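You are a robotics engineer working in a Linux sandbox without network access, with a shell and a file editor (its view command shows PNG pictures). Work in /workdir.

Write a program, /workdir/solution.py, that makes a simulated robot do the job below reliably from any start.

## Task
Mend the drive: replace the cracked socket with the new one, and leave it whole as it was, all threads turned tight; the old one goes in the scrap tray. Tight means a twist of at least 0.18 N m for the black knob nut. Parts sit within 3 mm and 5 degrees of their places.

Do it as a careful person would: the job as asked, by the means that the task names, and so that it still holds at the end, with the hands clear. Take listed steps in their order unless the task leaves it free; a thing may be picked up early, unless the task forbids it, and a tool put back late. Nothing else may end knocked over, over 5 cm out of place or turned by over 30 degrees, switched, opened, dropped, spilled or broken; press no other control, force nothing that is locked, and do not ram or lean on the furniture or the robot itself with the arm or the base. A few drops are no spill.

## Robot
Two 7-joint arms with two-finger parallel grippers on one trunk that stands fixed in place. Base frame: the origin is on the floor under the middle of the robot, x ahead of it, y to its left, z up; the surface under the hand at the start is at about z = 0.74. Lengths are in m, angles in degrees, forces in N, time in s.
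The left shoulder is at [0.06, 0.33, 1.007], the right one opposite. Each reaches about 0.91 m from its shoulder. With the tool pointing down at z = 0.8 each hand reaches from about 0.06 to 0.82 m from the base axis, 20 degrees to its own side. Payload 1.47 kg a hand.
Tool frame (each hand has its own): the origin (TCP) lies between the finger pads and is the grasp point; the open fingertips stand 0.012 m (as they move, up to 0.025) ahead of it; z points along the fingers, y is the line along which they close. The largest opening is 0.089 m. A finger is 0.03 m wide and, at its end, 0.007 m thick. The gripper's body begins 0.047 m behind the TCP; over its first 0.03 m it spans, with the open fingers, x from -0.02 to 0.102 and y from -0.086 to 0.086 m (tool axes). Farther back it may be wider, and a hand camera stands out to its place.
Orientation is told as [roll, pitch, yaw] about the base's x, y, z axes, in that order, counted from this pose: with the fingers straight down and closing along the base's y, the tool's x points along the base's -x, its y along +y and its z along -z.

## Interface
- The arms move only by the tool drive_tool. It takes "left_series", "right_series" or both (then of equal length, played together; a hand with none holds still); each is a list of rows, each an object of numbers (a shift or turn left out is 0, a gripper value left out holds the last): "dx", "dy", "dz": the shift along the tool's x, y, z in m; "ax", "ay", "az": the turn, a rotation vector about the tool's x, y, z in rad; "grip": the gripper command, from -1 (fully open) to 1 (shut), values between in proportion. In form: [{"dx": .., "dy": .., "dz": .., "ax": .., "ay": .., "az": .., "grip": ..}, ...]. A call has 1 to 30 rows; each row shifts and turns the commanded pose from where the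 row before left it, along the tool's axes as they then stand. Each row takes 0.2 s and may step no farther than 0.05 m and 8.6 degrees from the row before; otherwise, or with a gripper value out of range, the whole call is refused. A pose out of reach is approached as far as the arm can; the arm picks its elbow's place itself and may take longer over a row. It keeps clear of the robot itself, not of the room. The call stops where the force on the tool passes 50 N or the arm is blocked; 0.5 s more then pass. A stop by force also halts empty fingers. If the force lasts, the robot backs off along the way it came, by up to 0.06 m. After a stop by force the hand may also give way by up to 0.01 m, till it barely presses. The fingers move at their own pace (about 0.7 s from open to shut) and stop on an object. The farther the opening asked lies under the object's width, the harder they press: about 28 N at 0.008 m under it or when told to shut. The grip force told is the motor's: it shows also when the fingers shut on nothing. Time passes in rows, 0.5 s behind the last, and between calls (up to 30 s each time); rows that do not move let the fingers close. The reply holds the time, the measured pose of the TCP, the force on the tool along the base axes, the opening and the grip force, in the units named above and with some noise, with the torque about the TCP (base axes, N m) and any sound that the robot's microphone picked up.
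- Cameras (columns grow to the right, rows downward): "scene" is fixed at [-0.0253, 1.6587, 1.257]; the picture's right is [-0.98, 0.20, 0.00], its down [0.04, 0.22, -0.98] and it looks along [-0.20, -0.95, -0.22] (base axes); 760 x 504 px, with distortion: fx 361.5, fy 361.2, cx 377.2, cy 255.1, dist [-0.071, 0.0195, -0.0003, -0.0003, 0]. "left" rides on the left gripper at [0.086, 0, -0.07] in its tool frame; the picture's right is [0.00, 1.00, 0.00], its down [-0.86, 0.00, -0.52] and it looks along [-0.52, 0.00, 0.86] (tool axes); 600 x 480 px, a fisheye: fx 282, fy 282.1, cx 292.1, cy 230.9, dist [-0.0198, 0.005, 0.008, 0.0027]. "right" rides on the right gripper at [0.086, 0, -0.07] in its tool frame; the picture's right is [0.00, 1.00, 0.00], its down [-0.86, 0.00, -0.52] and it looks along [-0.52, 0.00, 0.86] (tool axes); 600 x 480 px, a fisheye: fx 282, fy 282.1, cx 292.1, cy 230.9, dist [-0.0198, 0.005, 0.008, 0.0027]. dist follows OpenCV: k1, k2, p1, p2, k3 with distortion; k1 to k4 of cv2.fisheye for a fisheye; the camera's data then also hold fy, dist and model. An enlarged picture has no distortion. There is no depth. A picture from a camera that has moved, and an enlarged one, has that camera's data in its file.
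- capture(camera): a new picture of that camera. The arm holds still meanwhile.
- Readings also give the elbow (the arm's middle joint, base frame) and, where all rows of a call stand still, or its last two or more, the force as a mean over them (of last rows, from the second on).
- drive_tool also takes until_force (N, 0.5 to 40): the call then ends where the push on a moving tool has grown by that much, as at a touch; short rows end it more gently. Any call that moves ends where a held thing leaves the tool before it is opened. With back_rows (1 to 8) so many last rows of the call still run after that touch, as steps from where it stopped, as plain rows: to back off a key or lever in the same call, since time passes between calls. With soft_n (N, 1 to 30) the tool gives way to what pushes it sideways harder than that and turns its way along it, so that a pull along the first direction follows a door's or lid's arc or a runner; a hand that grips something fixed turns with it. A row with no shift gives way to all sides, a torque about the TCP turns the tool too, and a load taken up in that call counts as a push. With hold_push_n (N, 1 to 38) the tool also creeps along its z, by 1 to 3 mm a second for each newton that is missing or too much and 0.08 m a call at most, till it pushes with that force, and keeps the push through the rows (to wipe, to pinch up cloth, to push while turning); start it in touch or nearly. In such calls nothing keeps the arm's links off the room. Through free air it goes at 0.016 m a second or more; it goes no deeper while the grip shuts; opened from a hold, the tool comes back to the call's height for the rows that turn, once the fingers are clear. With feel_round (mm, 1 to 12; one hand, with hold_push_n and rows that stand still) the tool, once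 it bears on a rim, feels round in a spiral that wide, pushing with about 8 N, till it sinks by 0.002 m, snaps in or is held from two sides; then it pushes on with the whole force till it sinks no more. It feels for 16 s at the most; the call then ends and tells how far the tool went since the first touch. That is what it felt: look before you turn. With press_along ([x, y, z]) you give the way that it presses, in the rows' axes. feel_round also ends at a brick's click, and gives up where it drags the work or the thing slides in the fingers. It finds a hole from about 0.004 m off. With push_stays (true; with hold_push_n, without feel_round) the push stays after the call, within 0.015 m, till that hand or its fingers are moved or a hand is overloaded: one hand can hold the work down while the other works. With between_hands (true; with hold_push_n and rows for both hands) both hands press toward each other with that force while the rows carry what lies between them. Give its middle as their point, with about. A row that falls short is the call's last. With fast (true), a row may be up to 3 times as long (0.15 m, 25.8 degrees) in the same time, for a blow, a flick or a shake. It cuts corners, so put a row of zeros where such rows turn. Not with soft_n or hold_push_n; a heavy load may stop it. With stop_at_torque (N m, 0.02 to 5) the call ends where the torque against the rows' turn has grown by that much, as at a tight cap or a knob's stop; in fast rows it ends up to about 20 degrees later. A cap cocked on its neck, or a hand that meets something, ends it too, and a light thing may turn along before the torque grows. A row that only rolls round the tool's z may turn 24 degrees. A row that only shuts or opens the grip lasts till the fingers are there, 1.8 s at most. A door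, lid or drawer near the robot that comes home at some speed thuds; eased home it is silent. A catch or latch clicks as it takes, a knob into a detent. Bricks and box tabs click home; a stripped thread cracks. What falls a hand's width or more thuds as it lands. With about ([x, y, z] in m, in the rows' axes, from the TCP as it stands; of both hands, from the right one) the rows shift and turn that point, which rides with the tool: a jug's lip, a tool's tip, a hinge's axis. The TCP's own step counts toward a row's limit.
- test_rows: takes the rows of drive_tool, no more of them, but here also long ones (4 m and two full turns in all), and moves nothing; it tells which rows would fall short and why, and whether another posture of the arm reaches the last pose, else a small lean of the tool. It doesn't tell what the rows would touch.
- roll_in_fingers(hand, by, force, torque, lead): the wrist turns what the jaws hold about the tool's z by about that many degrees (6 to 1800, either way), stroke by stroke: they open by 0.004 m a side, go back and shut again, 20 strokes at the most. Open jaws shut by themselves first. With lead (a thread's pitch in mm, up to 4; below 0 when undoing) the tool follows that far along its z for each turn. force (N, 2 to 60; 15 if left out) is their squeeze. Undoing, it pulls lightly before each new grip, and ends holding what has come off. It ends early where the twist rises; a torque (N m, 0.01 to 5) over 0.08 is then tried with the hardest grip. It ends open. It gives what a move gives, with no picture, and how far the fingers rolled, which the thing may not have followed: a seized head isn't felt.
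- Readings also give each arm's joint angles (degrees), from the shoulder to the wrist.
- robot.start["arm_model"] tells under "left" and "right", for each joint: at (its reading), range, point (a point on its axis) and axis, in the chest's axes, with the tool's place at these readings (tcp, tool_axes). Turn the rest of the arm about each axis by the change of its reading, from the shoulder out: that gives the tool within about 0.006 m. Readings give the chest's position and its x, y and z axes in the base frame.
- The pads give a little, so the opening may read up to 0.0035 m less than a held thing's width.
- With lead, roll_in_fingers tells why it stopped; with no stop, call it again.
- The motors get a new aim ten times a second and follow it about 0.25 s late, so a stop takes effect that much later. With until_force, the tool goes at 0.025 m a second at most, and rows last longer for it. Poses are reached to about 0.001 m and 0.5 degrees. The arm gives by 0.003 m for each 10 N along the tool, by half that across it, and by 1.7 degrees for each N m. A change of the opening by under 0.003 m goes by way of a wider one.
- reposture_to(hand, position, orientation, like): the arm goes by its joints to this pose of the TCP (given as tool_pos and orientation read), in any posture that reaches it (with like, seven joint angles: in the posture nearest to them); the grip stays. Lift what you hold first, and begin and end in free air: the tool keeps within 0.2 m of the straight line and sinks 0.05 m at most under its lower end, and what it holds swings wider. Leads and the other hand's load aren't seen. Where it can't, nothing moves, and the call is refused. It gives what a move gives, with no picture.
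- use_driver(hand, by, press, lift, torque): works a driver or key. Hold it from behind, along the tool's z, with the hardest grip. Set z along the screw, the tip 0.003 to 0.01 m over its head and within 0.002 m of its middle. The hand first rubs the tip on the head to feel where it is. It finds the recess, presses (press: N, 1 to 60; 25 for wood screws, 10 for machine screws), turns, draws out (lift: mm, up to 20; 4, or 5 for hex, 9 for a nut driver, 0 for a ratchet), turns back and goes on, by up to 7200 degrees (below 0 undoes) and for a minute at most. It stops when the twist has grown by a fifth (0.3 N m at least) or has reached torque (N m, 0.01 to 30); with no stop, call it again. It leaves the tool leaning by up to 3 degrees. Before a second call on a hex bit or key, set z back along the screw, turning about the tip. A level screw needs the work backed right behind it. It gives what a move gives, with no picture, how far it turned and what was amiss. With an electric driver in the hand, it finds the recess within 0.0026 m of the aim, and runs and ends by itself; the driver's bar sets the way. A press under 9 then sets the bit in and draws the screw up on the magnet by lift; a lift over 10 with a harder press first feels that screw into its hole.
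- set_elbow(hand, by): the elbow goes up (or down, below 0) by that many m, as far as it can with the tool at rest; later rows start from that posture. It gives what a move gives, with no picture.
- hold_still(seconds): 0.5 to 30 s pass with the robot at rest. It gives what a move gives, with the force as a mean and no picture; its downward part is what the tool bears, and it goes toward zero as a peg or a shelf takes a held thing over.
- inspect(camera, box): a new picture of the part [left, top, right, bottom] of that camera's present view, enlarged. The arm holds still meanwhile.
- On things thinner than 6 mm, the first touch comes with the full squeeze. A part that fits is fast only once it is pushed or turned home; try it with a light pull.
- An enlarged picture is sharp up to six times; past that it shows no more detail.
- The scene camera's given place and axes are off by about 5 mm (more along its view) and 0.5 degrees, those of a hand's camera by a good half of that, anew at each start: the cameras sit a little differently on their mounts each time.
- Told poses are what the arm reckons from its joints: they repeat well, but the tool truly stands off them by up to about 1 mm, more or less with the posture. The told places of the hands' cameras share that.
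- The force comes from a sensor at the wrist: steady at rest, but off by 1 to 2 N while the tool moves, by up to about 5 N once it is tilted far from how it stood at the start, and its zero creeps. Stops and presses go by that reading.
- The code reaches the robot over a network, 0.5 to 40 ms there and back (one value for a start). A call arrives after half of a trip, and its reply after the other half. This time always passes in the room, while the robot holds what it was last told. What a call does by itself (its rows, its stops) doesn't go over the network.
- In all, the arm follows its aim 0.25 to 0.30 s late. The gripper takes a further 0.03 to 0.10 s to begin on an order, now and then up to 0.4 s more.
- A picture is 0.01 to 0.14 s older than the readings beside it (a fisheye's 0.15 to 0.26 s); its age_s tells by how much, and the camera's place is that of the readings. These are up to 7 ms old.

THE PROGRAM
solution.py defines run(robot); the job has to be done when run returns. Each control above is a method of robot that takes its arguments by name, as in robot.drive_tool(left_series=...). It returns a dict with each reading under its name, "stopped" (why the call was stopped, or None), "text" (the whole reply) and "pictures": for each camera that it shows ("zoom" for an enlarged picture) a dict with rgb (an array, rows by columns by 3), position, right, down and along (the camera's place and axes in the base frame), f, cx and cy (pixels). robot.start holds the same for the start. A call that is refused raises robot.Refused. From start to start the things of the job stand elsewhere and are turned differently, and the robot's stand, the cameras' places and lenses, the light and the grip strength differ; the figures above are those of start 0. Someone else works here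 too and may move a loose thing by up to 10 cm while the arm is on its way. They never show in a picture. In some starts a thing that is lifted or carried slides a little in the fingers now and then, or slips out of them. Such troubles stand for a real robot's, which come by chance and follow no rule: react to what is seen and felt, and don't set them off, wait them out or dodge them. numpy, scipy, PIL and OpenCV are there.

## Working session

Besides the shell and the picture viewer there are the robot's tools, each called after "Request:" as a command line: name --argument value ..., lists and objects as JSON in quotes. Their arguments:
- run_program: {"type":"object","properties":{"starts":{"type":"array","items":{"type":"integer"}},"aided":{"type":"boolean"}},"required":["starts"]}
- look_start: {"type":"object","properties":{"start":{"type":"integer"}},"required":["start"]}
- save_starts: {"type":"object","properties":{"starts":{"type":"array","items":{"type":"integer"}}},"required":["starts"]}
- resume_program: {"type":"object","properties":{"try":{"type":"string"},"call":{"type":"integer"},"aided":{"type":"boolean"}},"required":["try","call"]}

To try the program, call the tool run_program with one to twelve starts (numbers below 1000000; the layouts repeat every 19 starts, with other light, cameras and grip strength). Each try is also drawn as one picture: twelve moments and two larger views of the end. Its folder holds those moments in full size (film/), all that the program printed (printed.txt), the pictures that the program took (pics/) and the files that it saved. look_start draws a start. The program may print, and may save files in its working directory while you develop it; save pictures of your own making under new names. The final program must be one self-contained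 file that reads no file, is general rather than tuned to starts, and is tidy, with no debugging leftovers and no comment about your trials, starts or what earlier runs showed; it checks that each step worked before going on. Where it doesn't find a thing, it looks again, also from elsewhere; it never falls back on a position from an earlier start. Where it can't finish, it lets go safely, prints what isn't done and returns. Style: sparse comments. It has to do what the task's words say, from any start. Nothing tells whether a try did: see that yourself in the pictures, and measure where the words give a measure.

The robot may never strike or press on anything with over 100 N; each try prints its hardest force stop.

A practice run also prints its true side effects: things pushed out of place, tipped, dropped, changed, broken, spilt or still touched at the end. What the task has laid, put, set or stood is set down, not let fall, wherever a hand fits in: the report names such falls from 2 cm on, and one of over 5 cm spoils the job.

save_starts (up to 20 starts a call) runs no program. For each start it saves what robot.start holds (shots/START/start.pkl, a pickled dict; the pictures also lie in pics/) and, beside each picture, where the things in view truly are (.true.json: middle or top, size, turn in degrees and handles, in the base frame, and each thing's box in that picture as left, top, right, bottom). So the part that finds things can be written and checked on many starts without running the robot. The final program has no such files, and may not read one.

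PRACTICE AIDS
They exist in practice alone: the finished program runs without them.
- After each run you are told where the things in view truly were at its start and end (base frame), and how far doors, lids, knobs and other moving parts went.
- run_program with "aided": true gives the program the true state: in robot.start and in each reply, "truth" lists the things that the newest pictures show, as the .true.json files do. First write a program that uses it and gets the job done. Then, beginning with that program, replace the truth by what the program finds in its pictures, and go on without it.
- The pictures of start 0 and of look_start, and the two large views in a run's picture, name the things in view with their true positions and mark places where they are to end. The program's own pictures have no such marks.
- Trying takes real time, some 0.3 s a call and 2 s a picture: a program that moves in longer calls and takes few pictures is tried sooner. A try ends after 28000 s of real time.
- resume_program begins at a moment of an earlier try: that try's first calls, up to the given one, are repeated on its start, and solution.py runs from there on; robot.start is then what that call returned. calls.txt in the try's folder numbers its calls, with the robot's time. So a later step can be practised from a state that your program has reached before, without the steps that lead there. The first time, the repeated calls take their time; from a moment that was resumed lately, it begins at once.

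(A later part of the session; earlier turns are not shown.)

```bash
cd /workdir; cat src/f_arm.py; cat src/a_head.py
```

```text
# ---------------------------------------------------------------- arms

UPPER_ARM, FOREARM, FOREARM_CRANK, WRIST_BACK, WRIST_ASIDE = 0.298, 0.351, 12.75, 0.247, 0.076
FULL_OPENING = 0.089
TRAVEL_HEIGHT = BENCH + 0.24
TIPPED = 35
STILL = {}


def row(twist):
    """The row that moves the tool by a twist, told in its own frame."""
    return {key: float(value) for key, value in zip(("dx", "dy", "dz", "ax", "ay", "az"), np.round(twist, 7)) if value}


def grip_row(opening):
    return {"grip": float(np.clip(1 - 2 * opening / FULL_OPENING, -1, 1))}


def rows_through(start, waypoints, pace):
    rows = []
    for end in waypoints:
        distance, angle = apart(start, end)
        count = max(1, int(np.ceil(max(distance / pace, angle / min(8.4, 600 * pace)))))
        poses = [nudged(start, twist_between(start, end) * k / count) for k in range(count + 1)]
        rows += [row(twist_between(np.eye(4), inv(a) @ b)) for a, b in zip(poses, poses[1:])]
        start = end
    return rows


def lean_of(tool):
    return angle_between(tool[:3, 2], -UP)


class Arm:
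    def __init__(self, robot, side, readings):
        self.robot, self.side, self.readings = robot, side, readings
        self.sign = 1 if side == "left" else -1
        chest = pose(readings["chest position"], np.array(readings["chest axes"]).T)
        self.shoulder = apply(chest, robot.start["arm_model"][side]["point"][1])
        self.mount, self.calibrated = np.zeros(6), False
        self.load, self.hold, self.snapped = None, None, False
        self.wide = View(robot.start["pictures"][side], self.pose, self.width, self.mount)

    def read(self, name):
        return np.array(self.readings[f"{self.side}_{name}"], float)

    @property
    def pose(self):
        return pose(self.read("tool_pos"), Rotation.from_euler("xyz", self.read("orientation"), degrees=True).as_matrix() @ DOWN)

    @property
    def width(self):
        return float(self.read("grip_width"))

    def take(self, part, hold):
        self.load, self.hold = part, hold
        part.held, part.T = True, inv(self.pose) @ part.T

    def leave(self, lost=False):
        part, self.load = self.load, None
        part.held, part.lost, part.T = False, lost, self.pose @ part.T

    # Reach

    def slack(self, T):
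        """How much farther the arm could stretch with the tool at T."""
        inward = self.shoulder - (T[:3, 3] - WRIST_BACK * T[:3, 2])
        aside = unit(inward - (inward @ T[:3, 2]) * T[:3, 2])
        return UPPER_ARM + FOREARM - np.linalg.norm(inward - WRIST_ASIDE * aside)

    def bearing(self, T):
        x, y, _ = T[:3, 3] - WRIST_BACK * T[:3, 2] - self.shoulder
        return np.degrees(np.arctan2(y, x))

    def forearm(self, T):
        """The forearm's end and direction and the elbow's axis, if the elbow is up in the plane of the arm."""
        z = T[:3, 2]
        along = back = T[:3, 3] - WRIST_BACK * z - self.shoulder
        for _ in range(2):
            end = back - WRIST_ASIDE * unit(along - (along @ z) * z)
            reach, hinge = np.linalg.norm(end), unit(np.array([-end[1], end[0], 0]))
            droop = np.degrees(np.arccos(min(1, (FOREARM ** 2 + reach ** 2 - UPPER_ARM ** 2) / (2 * FOREARM * reach))))
            along = turn(hinge, droop + FOREARM_CRANK) @ end / reach
        return self.shoulder + end, along, hinge

    def wrist(self, T):
        """The last three joints' turns."""
        z, (_, along, hinge) = T[:3, 2], self.forearm(T)
        aside = along - (along @ z) * z
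        return angle_round(along, np.cross(along, z), hinge), angle_between(along, z), angle_round(z, T[:3, 0], aside)

    def limb(self, T):
        """Points along the middle of the wrist and forearm."""
        end, along, _ = self.forearm(T)
        return np.array([backed(T, WRIST_BACK)[:3, 3]] + [end - along * back for back in np.arange(0, 0.3, 0.04)])

    def roll(self, T):
        """The last joint's turn from the middle of its range, anticlockwise from above."""
        return self.wrist(T)[2]

    def strain(self, T, reserve=True):
        """How awkward a pose is; infinite if it is out of reach."""
        slack = self.slack(T)
        if not 0.005 + 0.007 * reserve <= slack <= 0.42:
            return np.inf
        twist, bend, roll = np.abs(self.wrist(T))
        return np.inf if twist > 125 or bend < 15 or roll > 166 - 14 * reserve else roll / 2 + 1500 * max(0, 0.03 - slack)

    def within_reach(self, T):
        inward = unit((self.shoulder - T[:3, 3]) * [1, 1, 0])
        for _ in range(200):
            if self.slack(T) >= 0.01:
                break
            T = shifted(T, 0.002 * inward)
        return T

    def way_up(self, T, height):
        """Poses from T up to a height, drawn in toward the shoulder where the reach ends."""
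        rise = max(0.0, height - T[2, 3])
        return [self.within_reach(raised(T, z)) for z in np.linspace(0, rise, 2 + int(rise / 0.044))[1:]]

    def upright(self, position, roll):
        T = pose(position, DOWN)
        return pose(position, turn(UP, roll + 180 + self.bearing(T)) @ DOWN)

    def crossing(self, target):
        """Poses on the straight way to the target, turning the way round that the last joint allows."""
        start = self.pose
        swing = self.roll(target) + self.bearing(target) - self.roll(start) - self.bearing(start)
        tipping = Rotation.from_matrix(turn(UP, -swing) @ target[:3, :3] @ start[:3, :3].T).as_rotvec()
        shift = target[:3, 3] - start[:3, 3]
        count = 2 + int(max(np.linalg.norm(shift) / 0.03, (abs(swing) + np.degrees(np.linalg.norm(tipping))) / 8))
        return [pose(start[:3, 3] + s * shift, turn(UP, s * swing) @ Rotation.from_rotvec(s * tipping).as_matrix() @ start[:3, :3])
                for s in np.linspace(0, 1, count)]

    # Moving

    def call(self, control, **arguments):
        reply = control(**arguments)
        self.readings.update(reply)
        for sound in re.findall("snap|pop", str(reply.get("heard"))):
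            self.snapped = sound == "snap"
        if self.load and ("left the tool" in reply["text"] or self.width < 0.004):
            self.leave(lost=True)
            raise Trouble("it slipped out of the fingers")

    def check_arrival(self, T):
        distance, angle = apart(self.pose, T)
        if distance > 0.015 or angle > 6:
            raise Trouble(f"the {self.side} hand fell short of its aim")

    def drive(self, rows, **options):
        """Play the rows. Tells whether they ran to their end, without a stop by force or torque."""
        for first in range(0, len(rows), 30):
            self.call(self.robot.drive_tool, **{f"{self.side}_series": rows[first:first + 30]}, **options)
            stopped = self.readings["stopped"]
            if stopped and ("left the tool" in stopped or not options.keys() & {"until_force", "stop_at_torque", "feel_round"}):
                raise Trouble(f"the {self.side} hand was {stopped}")
            if stopped:
                return False
        return True

    def move(self, *waypoints, pace=0.045):
        self.drive(rows_through(self.pose, waypoints, pace) + [STILL])
        self.check_arrival(waypoints[-1])

    def feel(self, *waypoints, force=5.0, pace=0.005):
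        """Move slowly and stop at a touch. Tells whether the way was free."""
        free = self.drive(rows_through(self.pose, waypoints, pace) + [STILL], until_force=force)
        if free:
            self.check_arrival(waypoints[-1])
        return free

    def feel_round(self):
        """Press the load down and circle until it drops into its place."""
        self.drive([STILL] * 3, hold_push_n=10, feel_round=2.5, press_along=(-self.pose[2, :3]).tolist())

    def settle(self, T):
        distance, angle = apart(self.pose, T)
        if distance > 0.9 * MM or angle > 0.8:
            self.move(T, pace=0.005)

    def grip(self, opening):
        self.drive([grip_row(opening)])

    def travel(self, target, opening=None):
        """Take the empty hand to the target, over the top of everything on the bench."""
        distance, angle = apart(self.pose, target)
        far = distance > 0.03 or angle > 25 or abs(self.roll(self.pose) - self.roll(target)) > 30
        if far:
            self.hover(target)
        if opening and abs(self.width - opening) > 0.001:
            self.grip(opening)
        if far:
            self.move(*self.way_up(target, TRAVEL_HEIGHT)[::-1], target)
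        else:
            self.move(target, pace=0.02)

    def hover(self, target, height=TRAVEL_HEIGHT):
        """Go up and over to the pose above the target. The hand only tips far at the two ends of the way."""
        if self.pose[2, 3] < height - 0.01:
            self.move(*self.way_up(self.pose, height))
        ends = self.pose, self.way_up(target, height)[-1]
        for T in ends:
            if lean_of(T) > TIPPED:
                eased = turn(unit(np.cross(T[:3, 2], -UP)), lean_of(T) - 30) @ T[:3, :3]
                self.reposture(self.within_reach(pose(T[:3, 3], eased)))
        self.reposture(ends[1])

    def reposture(self, T):
        twist, bend, roll = self.wrist(T)
        like = np.array([-self.sign * self.bearing(T), 15, 0, 115, self.sign * twist, bend, self.sign * roll])
        angles = Rotation.from_matrix(T[:3, :3] @ DOWN).as_euler("xyz", degrees=True)
        self.call(self.robot.reposture_to, hand=self.side, position=T[:3, 3].tolist(), orientation=angles.tolist(), like=like.tolist())
        self.check_arrival(T)

    def rest(self):
        place = self.upright(self.shoulder + [0.22, self.sign * 0.16, 0.09], 0)
        if apart(self.pose, place)[0] > 0.03:
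            self.travel(place)

    def look(self, points=None):
        """A new picture: the whole view, or an enlarged one of these points."""
        time.sleep(0.25)
        if points is None:
            picture = self.robot.capture(camera=self.side)["pictures"][self.side]
        else:
            pixels = self.wide.project(apply(self.wide.tool @ inv(self.pose), points))
            size = np.array(self.wide.rgb.shape[1::-1])
            low, high = np.clip(pixels.min(0), 0, size), np.clip(pixels.max(0), 0, size)
            half = np.clip((high - low).max() / 2 + 15, 60, 190)
            centre = np.clip((low + high) / 2, half, size - half)
            corners = [int(value) for value in (*(centre - half), *(centre + half))]
            picture = self.robot.inspect(camera=self.side, box=corners)["pictures"]["zoom"]
        return View(picture, self.pose, self.width, self.mount)


"""Mend the carriage drive: strip it, swap the cracked socket, and build it up again.

Poses are 4x4 matrices in metres. Shapes are given in millimetres, each part in its own frame.
"""
import re
import time
from collections import namedtuple
from contextlib import suppress
from copy import copy
from functools import cached_property, lru_cache, partial
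from itertools import islice, product

import cv2
import numpy as np
from scipy.spatial import ConvexHull
from scipy.spatial.transform import Rotation

MM = 0.001
X, Y, UP = np.eye(3)
DOWN = np.diag([-1.0, 1.0, -1.0])
BENCH = 0.74


class Trouble(Exception):
    """A step that did not work out."""


def unit(vectors):
    return vectors / (np.linalg.norm(vectors, axis=-1, keepdims=True) + 1e-12)


def ramp(values, zero, one):
    return np.clip((values - zero) / (one - zero), 0, 1)


def turn(axis, degrees):
    return Rotation.from_rotvec(axis * np.radians(degrees)).as_matrix()


def angle_between(a, b):
    return np.degrees(np.arccos(np.clip(a @ b, -1, 1)))


def angle_round(axis, a, b):
    return np.degrees(np.arctan2(np.linalg.det([axis, a, b]), a @ b))


def laying(down):
    """A rotation that makes this direction point straight down."""
    axis = np.cross(UP, down)
    return turn(unit(axis) if axis @ axis > 1e-12 else X, angle_between(down, -UP))


def pose(position=(0, 0, 0), rotation=np.eye(3)):
    T = np.eye(4)
    T[:3, :3], T[:3, 3] = rotation, position
    return T


def flat(x, y, z, yaw=0.0):
    return pose((x, y, z), turn(UP, yaw))


def inv(T):
    return pose(-T[:3, :3].T @ T[:3, 3], T[:3, :3].T)


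def apply(T, points):
    return np.asarray(points) @ T[:3, :3].T + T[:3, 3]


def shifted(T, shift):
    return pose(T[:3, 3] + shift, T[:3, :3])


def raised(T, height):
    return shifted(T, UP * height)


def backed(T, distance):
    return shifted(T, -distance * T[:3, 2])


def nudged(T, twist):
    """T shifted and turned about its own origin, along the axes of its parent frame."""
    return pose(T[:3, 3] + twist[:3], Rotation.from_rotvec(twist[3:]).as_matrix() @ T[:3, :3])


def twist_between(A, B):
    return np.r_[B[:3, 3] - A[:3, 3], Rotation.from_matrix(B[:3, :3] @ A[:3, :3].T).as_rotvec()]


def apart(A, B):
    """Distance in metres and angle in degrees between two poses."""
    twist = twist_between(A, B)
    return np.linalg.norm(twist[:3]), np.degrees(np.linalg.norm(twist[3:]))


def yaw_of(T):
    return np.degrees(np.arctan2(T[1, 0] - T[0, 1], T[0, 0] + T[1, 1]))


def tilt_of(T):
    return angle_between(T[:3, 2], UP)


def levelled(T):
    return flat(*T[:3, 3], yaw_of(T))


def spread(shift_mm, turn_degrees):
    return np.r_[np.broadcast_to(shift_mm, 3) * MM, np.radians(np.broadcast_to(turn_degrees, 3))]
```

```bash
cd /workdir; cat src/e_find.py; cat dev/hook.py; cat dev/x_drop.py; cat dev/build.sh
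```

```text
# ---------------------------------------------------------------- finding things

def twists(*ranges):
    """A grid of twists. Each range is (axis 0 to 5, half its width, step), in millimetres or degrees."""
    steps = [np.arange(-round(half / step), round(half / step) + 1) * step for _, half, step in ranges]
    grid = np.zeros((np.prod([len(values) for values in steps]), 6))
    grid[:, [axis for axis, *_ in ranges]] = list(product(*steps))
    return grid * spread(1, 1)


def sweep(views, body, others, grid, blur, pivot=None):
    """Move the body by that twist of the grid which lays its outline best on the edges in the pictures."""
    pivot = apply(body.T, body.shape.middle) if pivot is None else pivot
    turns = Rotation.from_rotvec(grid[:, 3:]).as_matrix()
    turned, origins = turns @ body.T[:3, :3], turns @ (body.T[:3, 3] - pivot) + pivot + grid[:, :3]
    scores = np.zeros(len(grid))
    for view in views:
        points, tangents = view.outline(body, [body, *others])
        if len(points) < 5:
            continue
        some = slice(None, None, 1 + len(points) // 200)
        parent = view.tool if body.held else np.eye(4)
        places = apply(parent, points[some] @ turned.transpose(0, 2, 1) + origins[:, None])
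        pixels, along, weights = view.strokes(places, tangents[some] @ (parent[:3, :3] @ turned).transpose(0, 2, 1))
        grain = sample(cv2.GaussianBlur(view.grain, (0, 0), max(0.5, blur * view.scale(places))), pixels)
        scores += (weights * agreement(grain, along[..., 0], along[..., 1])).sum(1) * some.step
    poses = [pose(origins[k], turned[k]) for k in np.argsort(1e-6 * np.linalg.norm(grid, axis=1) - scores)[:40]]
    body.T = poses[0]
    return poses


def layer(views, tint, xs, ys, z, bodies=()):
    """How much each cell of a level grid has the tint in every view that shows it; nan if none does."""
    cells = np.stack([*np.meshgrid(xs, ys, indexing="ij"), np.full((len(xs), len(ys)), z)], -1).reshape(-1, 3)
    values = np.full(len(cells), np.nan, np.float32)
    for view in views:
        shown = view.shows(cells, bodies)
        values[shown] = np.fmin(values[shown], sample(view.tints[tint], view.project(cells[shown])))
    return values.reshape(len(xs), len(ys))


def top_and_rim(shape, cell):
    """Points on the upper faces of a shape, and points on the ground just round it."""
    steps = np.arange(-shape.radius - 0.02, shape.radius + 0.02, cell)
    xy = np.stack(np.meshgrid(steps, steps), -1).reshape(-1, 2) + shape.middle[:2]
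    tops, drawn = np.full(len(xy), -1.0), np.zeros(len(xy), bool)
    for solid in shape.solids:
        rising = solid.normals[:, 2] > 0.01
        z = ((solid.offsets - xy @ solid.normals[:, :2].T)[:, rising] / solid.normals[rising, 2]).min(1)
        higher = (solid.distance(np.c_[xy, z]) < 1e-6) & (z > tops)
        tops[higher], drawn[higher] = z[higher], solid.drawn
    away = cv2.distanceTransform((tops < 0).astype(np.uint8).reshape(len(steps), -1), cv2.DIST_L2, 3).ravel() * cell
    top, rim = np.c_[xy, tops][drawn], level(xy[(away > 0.008) & (away < 0.019)], 0)
    shuffle = np.random.default_rng(0).permutation
    return shuffle(top)[:60], shuffle(rim)[:40]


def likely_poses(views, body, others, centre, radius):
    """The upright poses near centre at which the body's colour fills its outline and stops there, best first."""
    cell = float(np.clip(body.shape.radius / 16, 0.002, 0.006))
    pad, half = int((1.5 * body.shape.radius + 0.03) / cell), int(radius / cell)
    xs, ys = centre[:2, None] + np.arange(-half - pad, half + pad + 1) * cell

    @lru_cache(None)
    def tinted(height):
        return np.nan_to_num(layer(views, body.tints[0], xs, ys, BENCH + height, others), nan=0.3)

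    def mean_under(points):
        corners = np.round(points[:, :2] / cell).astype(int) + pad
        return sum(tinted(round(z / 0.008) * 0.008)[i:i + 2 * half + 1, j:j + 2 * half + 1]
                   for (i, j), z in zip(corners, points[:, 2])) / len(points)

    top, rim = top_and_rim(body.shape, cell)
    peaks, chosen = [], []
    for yaw in np.arange(0, 360 / body.folds[1], 7.5):
        scores = mean_under(top @ turn(UP, yaw).T) - 0.6 * mean_under(rim @ turn(UP, yaw).T)
        for i, j in zip(*np.nonzero((scores > 0.25) & (scores >= cv2.dilate(scores, np.ones((9, 9)))))):
            peaks.append((float(scores[i, j]), flat(xs[pad + i], ys[pad + j], BENCH, yaw)))
    for score, T in sorted(peaks, key=lambda peak: -peak[0])[:600]:
        if len(chosen) < 8 and all(distance > 0.5 * body.shape.radius or angle > 20
                                   for distance, angle in (apart(T, U) for _, U in chosen)):
            chosen.append((score, T))
    return chosen


def find(views, body, others, centre, radius, least):
    """Search for a body that stands upright on the bench near centre. Moves it there and tells if it was found."""
    size = body.shape.radius / MM
    step = max(1.5, size / 45)
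    grid = twists((0, 4 * step, step), (1, 4 * step, step), (5, 9, float(np.degrees(step / size))))
    before, results = body.T, []
    for colour, T in likely_poses(views, body, others, centre, radius):
        body.T = T
        sweep(views, body, others, grid, step / 2)
        fit(views, {body: spread((5, 5, 1.5), (0.3, 0.3, 8))}, others, (2 * step, step, 1.0))
        if body.match >= least:
            results.append((body.match + 0.5 * colour, body.match, body.T))
    _, body.match, body.T = max(results, key=lambda result: result[0], default=(0, 0.0, before))
    return bool(results)


class Evidence:
    """A view laid out on a level plane: where its colours speak for a body being there, and how its edges run."""

    def __init__(self, view, body, others, bench, centre, radius):
        self.eye, self.centre, self.blur = view.camera[:3, 3], centre, None
        self.cell = max(radius / 220, MM / view.scale(centre))
        self.half = int(radius / self.cell)
        steps = np.arange(-self.half, self.half + 1) * self.cell
        plane = centre + np.dstack([*np.meshgrid(steps, steps), np.zeros((len(steps), len(steps)))])
        pixels = view.project(plane)
        labels, heights = self.backdrop(view, others, bench, plane.reshape(-1, 3))
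        shown, odds = view.covers(pixels).ravel() & (heights < self.eye[2] - 0.08), -np.inf
        for tinted in (sample(view.tints[tint], pixels).ravel() for tint in body.tints):
            # A colour counts for little over something that has much of it anyway.
            usual = np.bincount(labels, tinted * shown) / (np.bincount(labels, shown) + 1e-6)
            usual = np.where(labels == 0, 0.8, np.clip(usual, 0.2, 0.8)[labels])
            odds = np.maximum(odds, tinted * np.log(0.8 / usual) + (1 - tinted) * np.log(0.2 / (1 - usual)))
        tone = cv2.GaussianBlur(view.tone, (0, 0), 0.4 * self.cell / MM * view.scale(centre))
        maps = np.c_[grain_of(sample(tone, pixels)).reshape(-1, 2), odds] * shown[:, None]
        self.maps = np.c_[maps, heights].reshape(len(steps), len(steps), 4).astype(np.float32)

    def backdrop(self, view, others, bench, points):
        """What each ray meets (0 something unknown, 1 the bare bench, then each solid), and at what height."""
        rays = points - self.eye
        nearest = (BENCH - self.eye[2]) / rays[:, 2]
        labels = bench.bare[bench.cells(self.eye + rays * nearest[:, None])].astype(int)
        for shape, T in [(view.hand, view.tool)] + [(body.shape, body.T) for body in others]:
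            eye, local = apply(inv(T), self.eye), apply(inv(T), points)
            for label, solid in enumerate(shape.solids, labels.max() + 2):
                reach = solid.entry(eye, local)
                labels[reach < nearest], nearest = label, np.minimum(nearest, reach)
        return labels, self.eye[2] + rays[:, 2] * nearest

    def read(self, points, blur):
        """Grain and odds at these points; nothing where they are hidden."""
        if blur != self.blur:
            sigma = max(0.6, blur / self.cell)
            blurred = cv2.GaussianBlur(self.maps, (0, 0), sigma)[..., :3] * np.float32([sigma, sigma, 1]) ** 0.5
            self.blur, self.blurred = blur, np.dstack([blurred, self.maps[..., 3]])
        rays, offset = points - np.float32(self.eye), np.float32((self.eye - self.centre) / self.cell)
        spots = offset[:2] + self.half - offset[2] * rays[..., :2] / np.minimum(rays[..., 2:], -0.01)
        values = sample(self.blurred, spots)
        return values[..., :3] * (points[..., 2:] + np.float32(1.5 * blur) > values[..., 3:])


class Search:
    """Looks for a body in any attitude, by breeding poses until they fit several views."""

    def __init__(self, views, body, others, bench, centre, radius):
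        self.views, self.body, self.others, self.shape = views, body, others, body.shape
        self.random, self.coarse = np.random.default_rng(0), max(0.002, body.shape.radius / 12)
        self.pivot = self.shape.filling.mean(0)
        self.hull = self.shape.corners[ConvexHull(self.shape.corners).vertices] - self.pivot
        span = 1.3 * radius + 1.5 * self.shape.radius + 0.02
        self.evidence = [Evidence(view, body, others, bench, centre, span) for view in views]
        self.ranked = self.breed(*self.first_guesses(self.seeds(bench, centre, radius)))

    def seeds(self, bench, centre, radius):
        """Places, on the bench or on things, that have the body's colour in the views."""
        spots = centre + self.random.uniform(-radius, radius, (200000, 3))
        cells = bench.cells(spots)
        spots[:, 2] = self.random.uniform(BENCH + 0.005, bench.skyline(self.others)[cells] + self.shape.radius / 3)
        spots = spots[(bench.heights[cells] == 0) & (bench.edge[cells] > 0) & (abs(spots[:, 2] - centre[2]) < radius)]
        spots = np.vstack([centre, spots])
        odds = sum(np.maximum(0, view.read(spots, self.coarse / 2)[:, 2]) for view in self.evidence)
        odds -= 2 * np.linalg.norm(spots - centre, axis=1)
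        seeds = []
        for _ in range(40):
            seeds.append(spots[odds.argmax()])
            odds[np.linalg.norm(spots - seeds[-1], axis=1) < 2.5 * self.coarse] = -np.inf
        return np.array(seeds)

    def first_guesses(self, seeds):
        turns = [turn(UP, yaw) @ rest for rest in self.body.rests() for yaw in range(0, 360, 5)]
        turns = np.tile([*turns, *Rotation.random(600, self.random).as_matrix()], (len(seeds), 1, 1))
        anchors = self.random.choice(self.shape.filling - self.pivot, len(turns))
        anchors *= self.random.choice([0, 0.7, 1], (len(turns), 1))
        return turns, seeds.repeat(len(turns) // len(seeds), 0) - (turns @ anchors[..., None])[..., 0]

    def rate(self, turns, places, blur, count):
        """How well these poses of the pivot fit the views, by the colour inside and by so many edge samples."""
        shape, some = self.shape, np.linspace(0, len(self.shape.points) - 1, count).astype(int)
        places[:, 2] = np.maximum(places[:, 2], BENCH - 0.002 - (turns[:, 2] @ self.hull.T).min(1))
        points = shape.points[some] - self.pivot
        inside, edges, tangents = ((vectors @ turns.transpose(0, 2, 1) + origins).astype(np.float32) for vectors, origins in
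                                   ((shape.filling - self.pivot, places[:, None]), (points, places[:, None]), (shape.tangents[some], 0)))
        scores = 0
        for view in self.evidence:
            eyes, rays = ((view.eye - places)[:, None] @ turns)[:, 0], edges - np.float32(view.eye)
            first, second = (eyes @ side[some].T > (points * side[some]).sum(1) for side in (shape.first, shape.second))
            shown = np.where(shape.crease[some], first | second, first != second)
            x, y = (tangents[..., k] - rays[..., k] * tangents[..., 2] / np.minimum(rays[..., 2], -0.01) for k in (0, 1))
            fits = agreement(view.read(edges, blur), x, y) / np.maximum(x * x + y * y, 0.7)
            scores += view.read(inside, blur)[..., 2].mean(1) + 5 * (fits * shown).sum(1) / (shown.sum(1) + 0.1 * count)
        return scores / len(self.evidence)

    def afloat(self, T):
        lowest = apply(T, self.shape.corners)[:, 2].min() - BENCH
        return min([lowest] + [gap(self.shape, T, other.shape, other.T) for other in self.others])

    def breed(self, turns, places):
        """Improve the best unlike poses on ever sharper pictures. Gives (score, pose) pairs, best first."""
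        levers = np.sqrt(self.shape.filling.var(0).sum() - self.shape.filling.var(0))
        scores = np.concatenate([self.rate(turns[k:k + 3000], places[k:k + 3000], self.coarse, 100)
                                 for k in range(0, len(turns), 3000)])
        for blur, keep in zip(np.geomspace(self.coarse, 0.6 * MM, 6), (200, 120, 60, 30, 16, 10)):
            best, brood = [], min(3000 // keep, 100)
            for _ in range(keep):
                best.append(scores.argmax())
                near = np.linalg.norm(places - places[best[-1]], axis=1) < 2 * blur + 0.002
                scores[near & ((turns * turns[best[-1]]).sum((1, 2)) > 2.85)] -= 1
            turns, places = turns[best], places[best]
            for step in (2.5, 2, 1.5, 1, 0.7, 0.5):
                chance = self.random.random((keep * brood, 6))
                kicks = self.random.normal(0, step * blur, chance.shape) * (chance < 0.5) / [1, 1, 1, *levers]
                kicks[:, 3:] += self.random.uniform(-np.pi, np.pi, (len(kicks), 3)) * (chance[:, 3:] > 0.94)
                kicks[::brood] = 0
                turns = turns.repeat(brood, 0) @ Rotation.from_rotvec(kicks[:, 3:]).as_matrix()
                places = places.repeat(brood, 0) + kicks[:, :3]
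                scores = self.rate(turns, places, blur, 200)
                best = scores.reshape(keep, brood).argmax(1) + brood * np.arange(keep)
                turns, places, scores = turns[best], places[best], scores[best]
            poses = [pose(place - R @ self.pivot, R) for R, place in zip(turns, places)]
            if keep <= 60:
                scores -= [np.clip(80 * (self.afloat(T) - 0.001 - blur), 0, 0.6) for T in poses]
        return [(scores[k], poses[k]) for k in np.argsort(-scores)]

    def spots(self):
        """Where the body may be, best first."""
        places = [apply(T, self.pivot) for _, T in self.ranked]
        return [place for k, place in enumerate(places)
                if all(np.linalg.norm(place - better) > self.shape.radius for better in places[:k])]

    def settle(self):
        """Put the body at that one of the best poses whose edges fit best. Tells whether they fit well."""
        body, results = self.body, []
        for score, body.T in self.ranked[:5]:
            fit(self.views, {body: spread(3, 5)}, self.others, (2.5, 1.5))
            T, matches = body.T, []
            for view in self.views:
                fit([view], {body: spread(1, 1)}, self.others, (1.5, 1))
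                matches.append(body.match)
                body.T = T
            results.append((np.mean(sorted(matches)[1:]), score, T))
        body.match, score, body.T = max(results, key=lambda result: result[0] + 0.3 * result[1] + 0.04 * result[2][2, 2])
        return body.match > 0.5 and score > 0.9


# ---- dev hooks
import pickle,traceback,sys
np.set_printoptions(precision=2,suppress=True,linewidth=220)
LOG=open('log.txt','w');T0=time.time();CALLS=[0];NV=[0]
def log(*a): sys.modules['builtins'].print(*a,file=LOG,flush=True)
_print=print
def print(*a): _print(*a);log('PRINT',*a)
def pstr(T): return '%s y%.1f t%.1f'%(T[:3,3]*1000,yaw_of(T),tilt_of(T))
def hstr(T): return '%s r%s'%(T[:3,3]*1000,Rotation.from_matrix(T[:3,:3]@DOWN).as_euler('xyz',degrees=True).round(1))
TRUTH=[None]
def tstr(name):
    key={'drive':'frame'}.get(name,name).split()[0].replace('first','knob').replace('second','knob')
    T=TRUTH[0] or [];T=T if isinstance(T,list) else T.get('things',[])
    return ' '.join('{%s y%s t%s z%s}'%(t['centre'],t.get('yaw'),t.get('tilt'),t.get('foot_top_z')) for t in T if key in t['name'] and 'centre' in t)
KEYS=[];SEEN={};ACTIVE=['none']
def watch():
    T=TRUTH[0] or [];T=T if isinstance(T,list) else T.get('things',[])
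    for t in T:
        if 'centre' in t and 'nut' not in t['name']:
            n=t['name'];v=np.r_[np.array(t['centre'])*1e3,t.get('yaw',0),t.get('tilt',0)]
            if n in SEEN and np.abs(v-SEEN[n])[:3].max()>4 and ACTIVE[0].split()[0] not in n: log('TRUE MOVED',n,SEEN[n],v)
            SEEN[n]=v
class Spy:
    def __init__(s,r): s.r=r;s.start=r.start;s.Refused=r.Refused
    def __getattr__(s,n):
        def f(**k):
            CALLS[0]+=1
            if time.time()-T0>4200: raise TimeoutError('dev time limit')
            try: o=getattr(s.r,n)(**k)
            except s.Refused as e: log('REFUSED',n,e,k);raise
            if 'truth' in o: TRUTH[0]=o['truth'];watch()
            if n in('capture','inspect'):
                if 'heard' in o['text']: log('   picture reply',[l for l in o['text'].split('\n') if 'heard' in l])
                return o
            if 'heard' in o['text'] and not KEYS: KEYS.append(1);log('KEYS',list(o),o.get('heard'))
            sd=k.get('hand') or ('left' if 'left_series' in k else 'right');g=lambda x:np.array(o.get(sd+'_'+x,[]))
            ex=[l for l in o['text'].split('\n') if l and not l.startswith(('left_','right_','chest','t:','stopped','left joints','right joints'))]
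            log('   c%d %s %s t%.0f n%d %s p%s o%s F%s M%s w%.1f q%s %s %s'%(CALLS[0],n[:5],sd[0],o['t'],len(k.get(sd+'_series',[])),{a:b for a,b in k.items() if not a.endswith('series') and a not in('about','press_along') and n=='drive_tool'} or '',(g('tool_pos')*1e3).round(1),g('orientation'),g('mean force') if len(g('mean force')) else g('wrist_force'),g('moment'),g('grip_width')*1e3,g('joint angles').round().astype(int),(o['stopped'] or '').replace('the force on the tool changed by as much as was asked','TOUCH').replace('the torque grew by the amount asked','TWIST').split('; the commanded')[0],' '.join(ex)[:200]))
            return o
        return f
def nm(b): return b.name
_fit=fit;QUIET=[0]
def fit(views,doubts,others=(),*a,**k):
    b4=[b.T for b in doubts];_fit(views,doubts,others,*a,**k)
    if QUIET[0]: return
    log('  fit',[getattr(v,'n',0) for v in views],*['%s m%.2f %s d%s |'%(nm(b),b.match,hstr(b.T) if b.held else pstr(b.T),twist_between(T,b.T)*[1e3,1e3,1e3,57.3,57.3,57.3]) for b,T in zip(doubts,b4)],'mount %s'%(views[0].mount*[1e3,1e3,1e3,57.3,57.3,57.3]) if k.get('calibrate') else '')
    if TRUTH[0]: log('     true',*[tstr(nm(b)) for b in doubts])
    v=views[-1];bodies=list(doubts)+[b for b in others if b not in doubts]
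    im=(255*(v.rgb/255)**0.7).astype('u1')
    for b,c in zip(doubts,[(255,0,0),(255,255,0),(0,255,255)]):
        for u in v.project(apply(b.world(v.tool),v.outline(b,bodies)[0])): cv2.circle(im,(int(u[0]*16),int(u[1]*16)),12,c,-1,cv2.LINE_AA,4)
    cv2.imwrite('v%03d.jpg'%getattr(v,'n',0),im[::-1,::-1,::-1])
_mh=Scene.measure_held
def mh(self,arm,*a,**k):
    global fit
    f0=fit;n=[0];b4=arm.load.T
    def f(*a,**k):
        n[0]+=1
        return (f0 if n[0]==1 else _fit)(*a,**k)
    fit=f
    try: r=_mh(self,arm,*a,**k)
    finally: fit=f0
    log('  held',r,hstr(arm.load.T),'d%s'%(twist_between(b4,arm.load.T)*[1e3,1e3,1e3,57.3,57.3,57.3]));return r
Scene.measure_held=mh
_find=find
def find(views,body,*a,**k):
    QUIET[0]+=1;t=time.time()
    try: r=_find(views,body,*a,**k)
    finally: QUIET[0]-=1
    log('  find',[getattr(v,'n',0) for v in views],nm(body),r,'m%.2f'%body.match,pstr(body.T),'%.1fs'%(time.time()-t));return r
_settle=Search.settle;_sinit=Search.__init__
def sinit(self,*a):
    t=time.process_time();_sinit(self,*a);log('  search',[v.n for v in self.views],*['s%.2f %s;'%(s,pstr(T)) for s,T in self.ranked[:2]],'%.0fs'%(time.process_time()-t))
def ssettle(self):
    QUIET[0]+=1;r=_settle(self);QUIET[0]-=1;log('  settle',r,'m%.2f'%self.body.match,pstr(self.body.T));return r
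Search.settle=ssettle;Search.__init__=sinit
_look=Arm.look
def look(self,*a,**k):
    v=_look(self,*a,**k);NV[0]+=1;v.n=NV[0]
    p=dict(v.picture);p['rgb']=cv2.imencode('.jpg',np.asarray(p['rgb'])[...,::-1],[1,97])[1].tobytes()
    pickle.dump(dict(p=p,tool=v.tool,width=self.width,mount=self.mount.copy(),truth=TRUTH[0]),open('v%03d.pk'%v.n,'wb'));return v
Arm.look=look
def traced(n):
    f=getattr(Job,n)
    def g(self,*a,**k):
        if n=='pick': ACTIVE[0]=a[1].name
        if n=='locate':
            pickle.dump(dict(name=a[0].name,T=a[0].T,drive=self.drive.T,tray=self.tray.T,parts=[(p.name,p.T,p.fixed,p.lost,np.eye(4)) for p in self.parts]),open('loc%03d.pk'%(NV[0]+1),'wb'))
            r=f(self,*a,**k);log('NOTE located',r,a[0].name,pstr(a[0].T),'m%.2f'%a[0].match,tstr(a[0].name),'loc%03d'%NV[0]);return r
        log('>',n,*[nm(x) if isinstance(x,Body) else x.side if isinstance(x,Arm) else 'lean %.0f w%.0f'%(lean_of(a[1].T@x.tool),x.width*1e3) if isinstance(x,Hold) else '' for x in a],'(real %.0f)'%(time.time()-T0))
        return f(self,*a,**k)
    setattr(Job,n,g)
for n in 'drag carry pick park scrap install recover hunt locate unscrew start_thread screw_down push_home'.split():
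    if hasattr(Job,n): traced(n)
_run=run
def run(robot):
    try: _run(Spy(robot))
    except Exception: log(traceback.format_exc());_print(traceback.format_exc()[-1500:])
    log('END real %.0f'%(time.time()-T0))
_convey=Job.convey;DROPS={};RNG=[]
def convey(self,arm,target):
    if not RNG: RNG.append(np.random.default_rng(int(abs(self.arms[0].wide.rgb.sum()))%100000))
    rng=RNG[0];part=arm.load;n=DROPS.get(part.name,0)
    if n or max(lean_of(arm.pose), lean_of(target)) > TIPPED or rng.random()>PDROP.get(part.name.split()[0],.25): return _convey(self,arm,target)
    DROPS[part.name]=1
    def move(*w,pace):
        rows=rows_through(arm.pose,w,pace);k=int(rng.integers(len(rows)//3,len(rows)))
        rows=rows[:k+2];rows[k].update(grip_row(arm.hold.width+.009));arm.load=None
        arm.drive(rows+[STILL]*2);arm.grip(0);arm.load=part;arm.leave(lost=True)
        log('NOTE forced drop',part.name,'row',k,'from z%.0f'%(1e3*(part.corners()[:,2].min()-BENCH)),'D',(1e3*apply(inv(self.drive.T),part.T[:3,3])).round())
        raise Trouble('it slipped out of the fingers')
    arm.move=move
    try: _convey(self,arm,target)
    finally: del arm.move
Job.convey=convey
PDROP={'motor':.1,'spring':.5,'first':.12,'second':.12}
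cd /workdir; cat src/[a-z]_*.py > /tmp/clean.py; if [ "$1" = clean ]; then cp /tmp/clean.py solution.py; else cat /tmp/clean.py dev/hook.py $1 > solution.py; fi; python3 -c "import ast;ast.parse(open('solution.py').read())"; wc -l solution.py
```

```bash
cd /workdir; cat src/d_view.py src/c_parts.py
```

```text
# ---------------------------------------------------------------- pictures

def tip_reach(width):
    """How far the fingertips stand ahead of the TCP at an opening."""
    return np.sqrt(0.055 ** 2 - ((width - 0.017) / 2) ** 2) - 0.0298


@lru_cache(None)
def hand_shape(opening_mm, whole=False):
    half, tip = opening_mm / 2, tip_reach(opening_mm * MM) / MM
    solids = [box(-20, 20, -50, 50, -77, -47, drawn=False), box(-38, 38, -52, 52, -260, -66, drawn=False)]
    if whole:
        solids += [box(20, 108, -28, 28, -130, -52, drawn=False), box(-58, -20, -19, 19, -120, -79, drawn=False),
                   box(-9, 9, -57 - 0.7 * half, 57 + 0.7 * half, -85, -55, drawn=False)]
    for side in (1, -1):
        def ring(inner, outer, z, x=15.5):
            return level(rectangle(-x, x, side * inner, side * outer), z)
        solids += [Solid(ring(half, half + 7.5, tip), ring(half, half + 7.5, tip - 16), drawn=False),
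                   Solid(ring(half, half + 12, tip - 15), ring(half, half + 12, tip - 33), drawn=False),
                   Solid(ring(half, half + 22, tip - 30, 19), ring(half, half + 26, tip - 45, 19), drawn=False),
                   Solid(ring(half, half + 26, tip - 45, 19), ring(12, 52 + half * 0.75, -62, 20), drawn=False)]
    return Shape(solids)


def sample(image, pixels):
    pixels = np.asarray(pixels, np.float32)
    count = pixels.size // 2
    padded = np.zeros((count // 1024 * 1024 + 1024, 2), np.float32)
    padded[:count] = pixels.reshape(-1, 2)
    values = cv2.remap(image, padded.reshape(-1, 1024, 2), None, cv2.INTER_LINEAR, borderMode=cv2.BORDER_REPLICATE)
    return values.reshape(-1, *image.shape[2:])[:count].reshape(*pixels.shape[:-1], *image.shape[2:])


def grain_of(tone):
    """Where edges run and which way, as a vector at twice their angle."""
    dx, dy = (cv2.Sobel(tone, cv2.CV_32F, 1 - k, k) / 8 for k in (0, 1))
    xx, yy, xy = (dx * dx).sum(2), (dy * dy).sum(2), (dx * dy).sum(2)
    return np.dstack([yy - xx, -2 * xy]) / (xx + yy + 60)[..., None]


def agreement(grain, x, y):
    """How well edges that run along (x, y) fit the grain."""
    return grain[..., 0] * (x * x - y * y) + grain[..., 1] * 2 * x * y


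def across(along):
    return np.stack([-along[..., 1], along[..., 0]], -1)


class View:
    """One picture from a hand camera, with the tool's pose and opening at that moment."""

    def __init__(self, picture, tool, width, mount):
        self.picture, self.tool, self.mount = picture, tool, mount
        self.hand = hand_shape(round(width / MM))
        axes = np.array([picture["right"], picture["down"], picture["along"]]).T
        self.told = inv(tool) @ pose(picture["position"], Rotation.from_matrix(axes).as_matrix())
        self.rgb = np.asarray(picture["rgb"], np.float32)
        self.tone = cv2.GaussianBlur(np.sqrt(self.rgb + 6) * 16, (0, 0), 0.8)

    @property
    def camera(self):
        return self.tool @ nudged(self.told, self.mount)

    def pixels(self, seen):
        """Pixels of points given in the camera's own axes."""
        p = self.picture
        if p.get("model") == "fisheye":
            off = np.hypot(seen[..., 0], seen[..., 1]) + 1e-12
            angle = np.arctan2(off, seen[..., 2])
            bent = angle * np.polyval([*p["dist"][::-1], 1], np.minimum(angle, 1.4) ** 2)
            plane = seen[..., :2] * (bent / off)[..., None]
        else:
            plane = seen[..., :2] / np.maximum(seen[..., 2:], 1e-4)
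        return plane * [p["f"], p.get("fy", p["f"])] + [p["cx"], p["cy"]]

    def project(self, points):
        return self.pixels(apply(inv(self.camera), points))

    def scale(self, points):
        """Pixels to the millimetre at these points."""
        return self.picture["f"] * MM / np.linalg.norm(points - self.camera[:3, 3], axis=-1).mean()

    def covers(self, pixels, margin=3):
        p, (height, width) = self.picture, self.rgb.shape[:2]
        inside = ((pixels >= margin) & (pixels < np.array([width, height]) - margin - 1)).all(-1)
        if p.get("model") == "fisheye":
            inside &= np.linalg.norm(pixels - [p["cx"], p["cy"]], axis=-1) < 1.04 * p["f"]
        return inside

    def shows(self, points, bodies=()):
        """Which of the points are in the picture, with neither the hand nor one of the bodies in the way."""
        index, eye = np.flatnonzero(self.covers(self.project(points))), self.camera[:3, 3]
        for shape, T in [(self.hand, self.tool)] + [(body.shape, body.world(self.tool)) for body in bodies]:
            local, local_eye = apply(inv(T), points[index]), apply(inv(T), eye)
            index = index[np.all([solid.entry(local_eye, local) >= 1 for solid in shape.solids], axis=0)]
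        return np.isin(np.arange(len(points)), index)

    def outline(self, body, bodies):
        """The body's visible edge samples, in its own frame: points and tangents."""
        T, shape = body.world(self.tool), body.shape
        index = shape.facing(apply(inv(T), self.camera[:3, 3]))
        index = index[self.shows(apply(T, shape.points[index]), bodies)]
        return shape.points[index], shape.tangents[index]

    def colour(self, body, bodies):
        """What share of the body, as far as it shows, has the right colour."""
        points = apply(body.world(self.tool), body.shape.filling)
        pixels = self.project(points[self.shows(points, [other for other in bodies if other is not body])])
        return np.max([sample(self.tints[tint], pixels) for tint in body.tints], 0).mean() if len(pixels) > 5 else 1.0

    def strokes(self, points, tangents):
        """Pixels of edge samples, their directions there, and their weights: foreshortened edges count less."""
        pixels = self.project(points)
        along = self.project(points + tangents * 0.1 * MM) - pixels
        return pixels, unit(along), np.minimum(1, np.linalg.norm(along, axis=-1) * 10 / self.scale(points))

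    def edges_near(self, pixels, along, reach):
        """For each pixel, the offsets across its direction of the strongest edges there (inf for none)."""
        steps = np.arange(-reach - 2, reach + 2.01, 0.5)
        line = pixels[:, None] + across(along)[:, None] * steps[:, None]
        strips = [sample(self.tone, line + along[:, None] * shift) for shift in (-2, 0, 2)]
        slope = sum(strip[:, 2:] - strip[:, :-2] for strip in strips) / 3
        strength = np.linalg.norm(slope, axis=2)
        sideways = np.linalg.norm(strips[2] - strips[0], axis=2)[:, 1:-1] / 4
        before, here, after = strength[:, :-2], strength[:, 1:-1], strength[:, 2:]
        peak = (here > before) & (here >= after) & (here > 3.0) & (sideways[:, 1:-1] < 0.4 * here)
        peak &= here > 0.3 * cv2.dilate(here, np.ones((1, 13)))
        offsets = steps[2:-2] + 0.25 * (before - after) / np.minimum(before - 2 * here + after, -1e-6)
        best = np.argsort(np.where(peak, -here, 0), axis=1)[:, :4]
        return np.where(np.take_along_axis(peak, best, 1), np.take_along_axis(offsets, best, 1), np.inf)

    @cached_property
    def grain(self):
        return grain_of(self.tone)

    @cached_property
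    def tints(self):
        """How much each pixel looks like each kind of thing, judged against the green bench."""
        red, green, blue = np.log(cv2.GaussianBlur(self.rgb, (0, 0), 1.0) + 4).transpose(2, 0, 1)
        hues = np.dstack([green - (red + blue) / 2, red - blue, (red + green + blue) / 3])
        plain = hues[(np.abs(hues[..., 1]) < 0.4) & (hues[..., 2] > 3.8)]
        bench = np.median(plain[plain[:, 0] > np.percentile(plain[:, 0], 93) - 0.07], 0)
        greener, warmer, brighter = (hues - bench).transpose(2, 0, 1).astype(np.float32)
        off = np.hypot(np.maximum(-greener / 0.09, greener / 0.2), warmer / 0.3)
        other = np.maximum(ramp(off, 0.75, 1.15), ramp(brighter, -1.0, -1.4))
        reddish = ramp(greener, -0.22, -0.32) * ramp(warmer, 0.2, 0.4)
        orange = ramp(warmer, 0.6, 0.9) * ramp(greener, -0.4, -0.3)
        black = ramp(brighter, -0.8, -1.4) * ramp(np.abs(warmer), 0.4, 0.25)
        return {"other": other, "red": reddish, "orange": orange, "black": black,
                "dull": other * (1 - np.maximum(reddish, orange)),
                "grey": np.maximum(black, other * ramp(warmer, -0.22, -0.12) * ramp(warmer, 0.3, 0.15)),
                "blue": ramp(warmer, -0.45, -0.65),
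                "brown": ramp(warmer, 0.1, 0.3) * ramp(warmer, 1.3, 1.1) * (1 - reddish),
                "cream": np.maximum(other * ramp(warmer, -0.03, 0.05), ramp(warmer, 0.1, 0.2)) * ramp(warmer, 1.0, 0.7)}


class Body:
    """A shape at a pose T, in the base frame or, while it is held, in the tool frame."""

    def __init__(self, name, shape, T, tints, folds=(1, 1)):
        self.name, self.shape, self.T, self.tints, self.folds = name, shape, T, tints.split(), folds
        self.held, self.lost, self.match = False, False, 0.0

    def world(self, tool):
        return tool @ self.T if self.held else self.T

    def corners(self, grown=1.0):
        return apply(self.T, self.shape.middle + grown * (self.shape.corners - self.shape.middle))

    def twin(self, roll, yaw=0):
        R = turn(UP, yaw) @ turn(X, roll)
        return pose(self.shape.middle - R @ self.shape.middle, R)

    def twins(self):
        """The turns after which the body looks the same; its folds tell how many there are round its x and its z."""
        return [self.twin(*angles) for angles in product(*(range(0, 360, 360 // fold) for fold in self.folds))]

    def rests(self):
        """The different ways in which the body can lie, as rotations; upright comes first."""
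        downs = [-UP]
        for down in self.shape.footings:
            if all(angle_between(twin[:3, :3] @ down, other) > 24 for twin in self.twins() for other in downs):
                downs.append(down)
        return [laying(down) for down in downs]


def fit(views, doubts, others=(), reaches=(4.0, 2.0, 1.0), calibrate=False):
    """Move bodies, and if asked the camera's mount, until their edges lie on those in the pictures.

    doubts tells for each body how far it may be off. Each reach is the search distance of one round,
    in millimetres. Afterwards a body's match tells what share of its visible edges was found,
    less something for a wrong colour.
    """
    free, mount = list(doubts), views[0].mount
    bodies = free + [body for body in others if body not in doubts]
    stiffness = np.concatenate([*doubts.values(), spread(4, 0.5) * (1 if calibrate else 1e-4)]) ** -2.0
    priors, first_mount = [body.T for body in free], mount.copy()
    for reach in reaches:
        groups = []
        for view, (k, body) in product(views, enumerate(free)):
            points, tangents = view.outline(body, bodies)
            if len(points) >= 5:
                T = body.world(view.tool)
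                pixels, along, weights = view.strokes(apply(T, points), tangents @ T[:3, :3].T)
                scale, normals = view.scale(apply(T, points)), across(along)
                span = max(2.0, reach * scale)
                found = view.edges_near(pixels, along, np.ceil(span)) + (pixels * normals).sum(1)[:, None]
                groups.append((view, k, points, normals, weights, found, span, scale))
        for width in (1.6, 1.1, 0.8, 0.65, 0.55, 0.55):
            errors = np.concatenate([*map(twist_between, priors, [body.T for body in free]), mount - first_mount])
            H, g = np.diag(stiffness), -errors * stiffness
            tally = np.zeros((len(free), 2))
            for view, k, points, normals, weights, found, span, scale in groups:
                body, camera, axes = free[k], view.camera, view.tool[:3, :3]
                T = body.world(view.tool)
                world = apply(T, points)
                seen = apply(inv(camera), world)
                pixels = view.pixels(seen)
                misses = np.clip(found - (pixels * normals).sum(1)[:, None], -1e3, 1e3)
                miss = misses[np.arange(len(misses)), np.abs(misses).argmin(1)]
                tally[k] += weights @ (np.abs(miss) < max(1.0, 0.45 * scale)), weights.sum()
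                trust = weights * np.maximum(0, 1 - (miss / max(1.5, width * span)) ** 2) ** 2 / max(3, 2 * scale) ** 2
                slope = np.stack([((view.pixels(seen + step) - pixels) * normals).sum(1) / 1e-6
                                  for step in np.eye(3) * 1e-6], 1) @ camera[:3, :3].T
                J = np.zeros((len(miss), len(stiffness)))
                J[:, 6 * k:6 * k + 6] = np.hstack([part @ axes if body.held else part
                                                   for part in (slope, np.cross(world - T[:3, 3], slope))])
                J[:, -6:] = -np.hstack([slope @ axes, np.cross(world - camera[:3, 3], slope) @ axes])
                H += J.T @ (J * trust[:, None])
                g += J.T @ (miss * trust)
            step = np.linalg.solve(H, g)
            for k, body in enumerate(free):
                body.T = nudged(body.T, step[6 * k:6 * k + 6])
                body.match = tally[k, 0] / max(tally[k, 1], 25)
            if calibrate:
                mount += step[-6:]
    for body in free:
        body.match -= 0.6 * max(0, 0.6 - np.mean([view.colour(body, bodies) for view in views]))


def frame_shape():
    solids = [box(-126.9, 126.9, -68, 54, 0, 12), box(-6.9, 77.9, -35.7, 35.7, 72.4, 75.8),
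              box(43.1, 61.9, -58.1, -38.1, 12, 117), box(44, 62.5, -58.5, -37.5, 117.1, 122, drawn=False),
              box(29.5, 66.5, -14.5, 14.5, 75.8, 81, drawn=False), box(-94, -21, -62, -42.5, 11, 12.1, drawn=False)]
    marks = [level(rectangle(-92.5, -22.3, -60.2, -44.1), 12), level(circle(-42.2, 0, 29), 20)]
    for side in (1, -1):
        solids += [box(-5, 77.8, side * 32.1, side * 35.7, 12, 72.4),
                   rod(48, side * 25, 6.5, 75.8, 96), rod(48, side * 25, 3, 96, 112.7),
                   prism(circle(side * 105, 0, 9, 6, 90), 12, 117.9), rod(side * 105, 0, 2.95, 117.9, 129.9)]
        marks += [level(circle(x, side * 46.1, 4.4, 12), 12.8) for x in (12.9, 93)]
    return Shape(solids, marks, 2.5)


def socket_shape():
    solids = [box(3.6, 33.4, -10.8, 10.8, 0, 19.5), rod(-25.5, 0, 8, 0, 23.55), box(-20, 3.6, -4.8, 4.8, 0, 11)]
    return Shape(solids, [level(circle(-25.5, 0, 5.7, 24), 23.55)], 1.5)


def keeper_shape():
    return Shape([box(-10.95, 10.95, -33.95, 33.95, 0, 20)], [level(circle(0, y, 3.65, 16), 20) for y in (25, -25)], 1.5)


def motor_shape():
    solids = [rod(0, 0, 24, 0, 79), rod(0, 0, 26.1, 79, 105.05), box(20, 55.6, -9.8, 9.8, 88.5, 104.8),
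              box(36.05, 54, -56.9, -9.8, 103, 104.75), box(36.1, 38, -56.85, -39.1, 104.75, 116.75),
              rod(0, 0, 7.25, 112, 113), rod(0, 0, 5.6, 113, 126.25), rod(0, 0, 7.25, 126.25, 127.25),
              rod(46, 0, 3.5, 73, 88.5), box(-30, -23, -6, 6, 30, 42, drawn=False)]
    return Shape(solids, [level(circle(x, y, 4.15, 12), 106.5) for x, y in ((18, 4), (-15, -9), (-18, 7))])


def spring_shape():
    coil = circle(0, 6.8, 5.75, 12)
    solids = [box(side * 23.55, side * 30.45, -6.8, 6.8, 0, 13.65) for side in (1, -1)]
    solids.append(Solid(np.c_[np.full(12, -23.55), coil], np.c_[np.full(12, 23.55), coil], drawn=False))
    return Shape(solids, spacing=1.0)


def guard_shape():
    solids = [box(-67.9, 67.9, -18.3, 18.3, 0, 28.6)]
    solids += [box(side * 67.9, side * 118, -13.85, 13.85, 1, 5.8) for side in (1, -1)]
    return Shape(solids, [level(circle(x, 0, 3.65, 16), 5.8) for x in (105, -105)], 2.5)


def nut_shape():
    lobe = np.array([(11.5, -3.5), (14.95, -1.5), (14.95, 1.5), (11.5, 3.5)])
    solids = [prism(np.vstack([lobe, -lobe]) @ turn(UP, angle)[:2, :2], 7, 20) for angle in (0, 45, 90, 135)]
    solids += [prism(circle(0, 0, 12, 16), 7, 20, drawn=False), rod(0, 0, 7, 0, 7)]
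    return Shape(solids, [level(circle(0, 0, 3.35, 16), 20)], 1.2)


def tray_shape():
    low, high = rectangle(-66, 66, -51, 51), rectangle(-70, 70, -55, 55)
    solids = [prism(low, 0, 4)]
    for side in ([0, 1], [1, 2], [2, 3], [3, 0]):
        rings = [np.vstack([ring[side], (ring - 2.5 * np.sign(ring))[side[::-1]]]) for ring in (low, high)]
        solids.append(Solid(level(rings[0], 0), level(rings[1], 25)))
    return Shape(solids, spacing=4)
```

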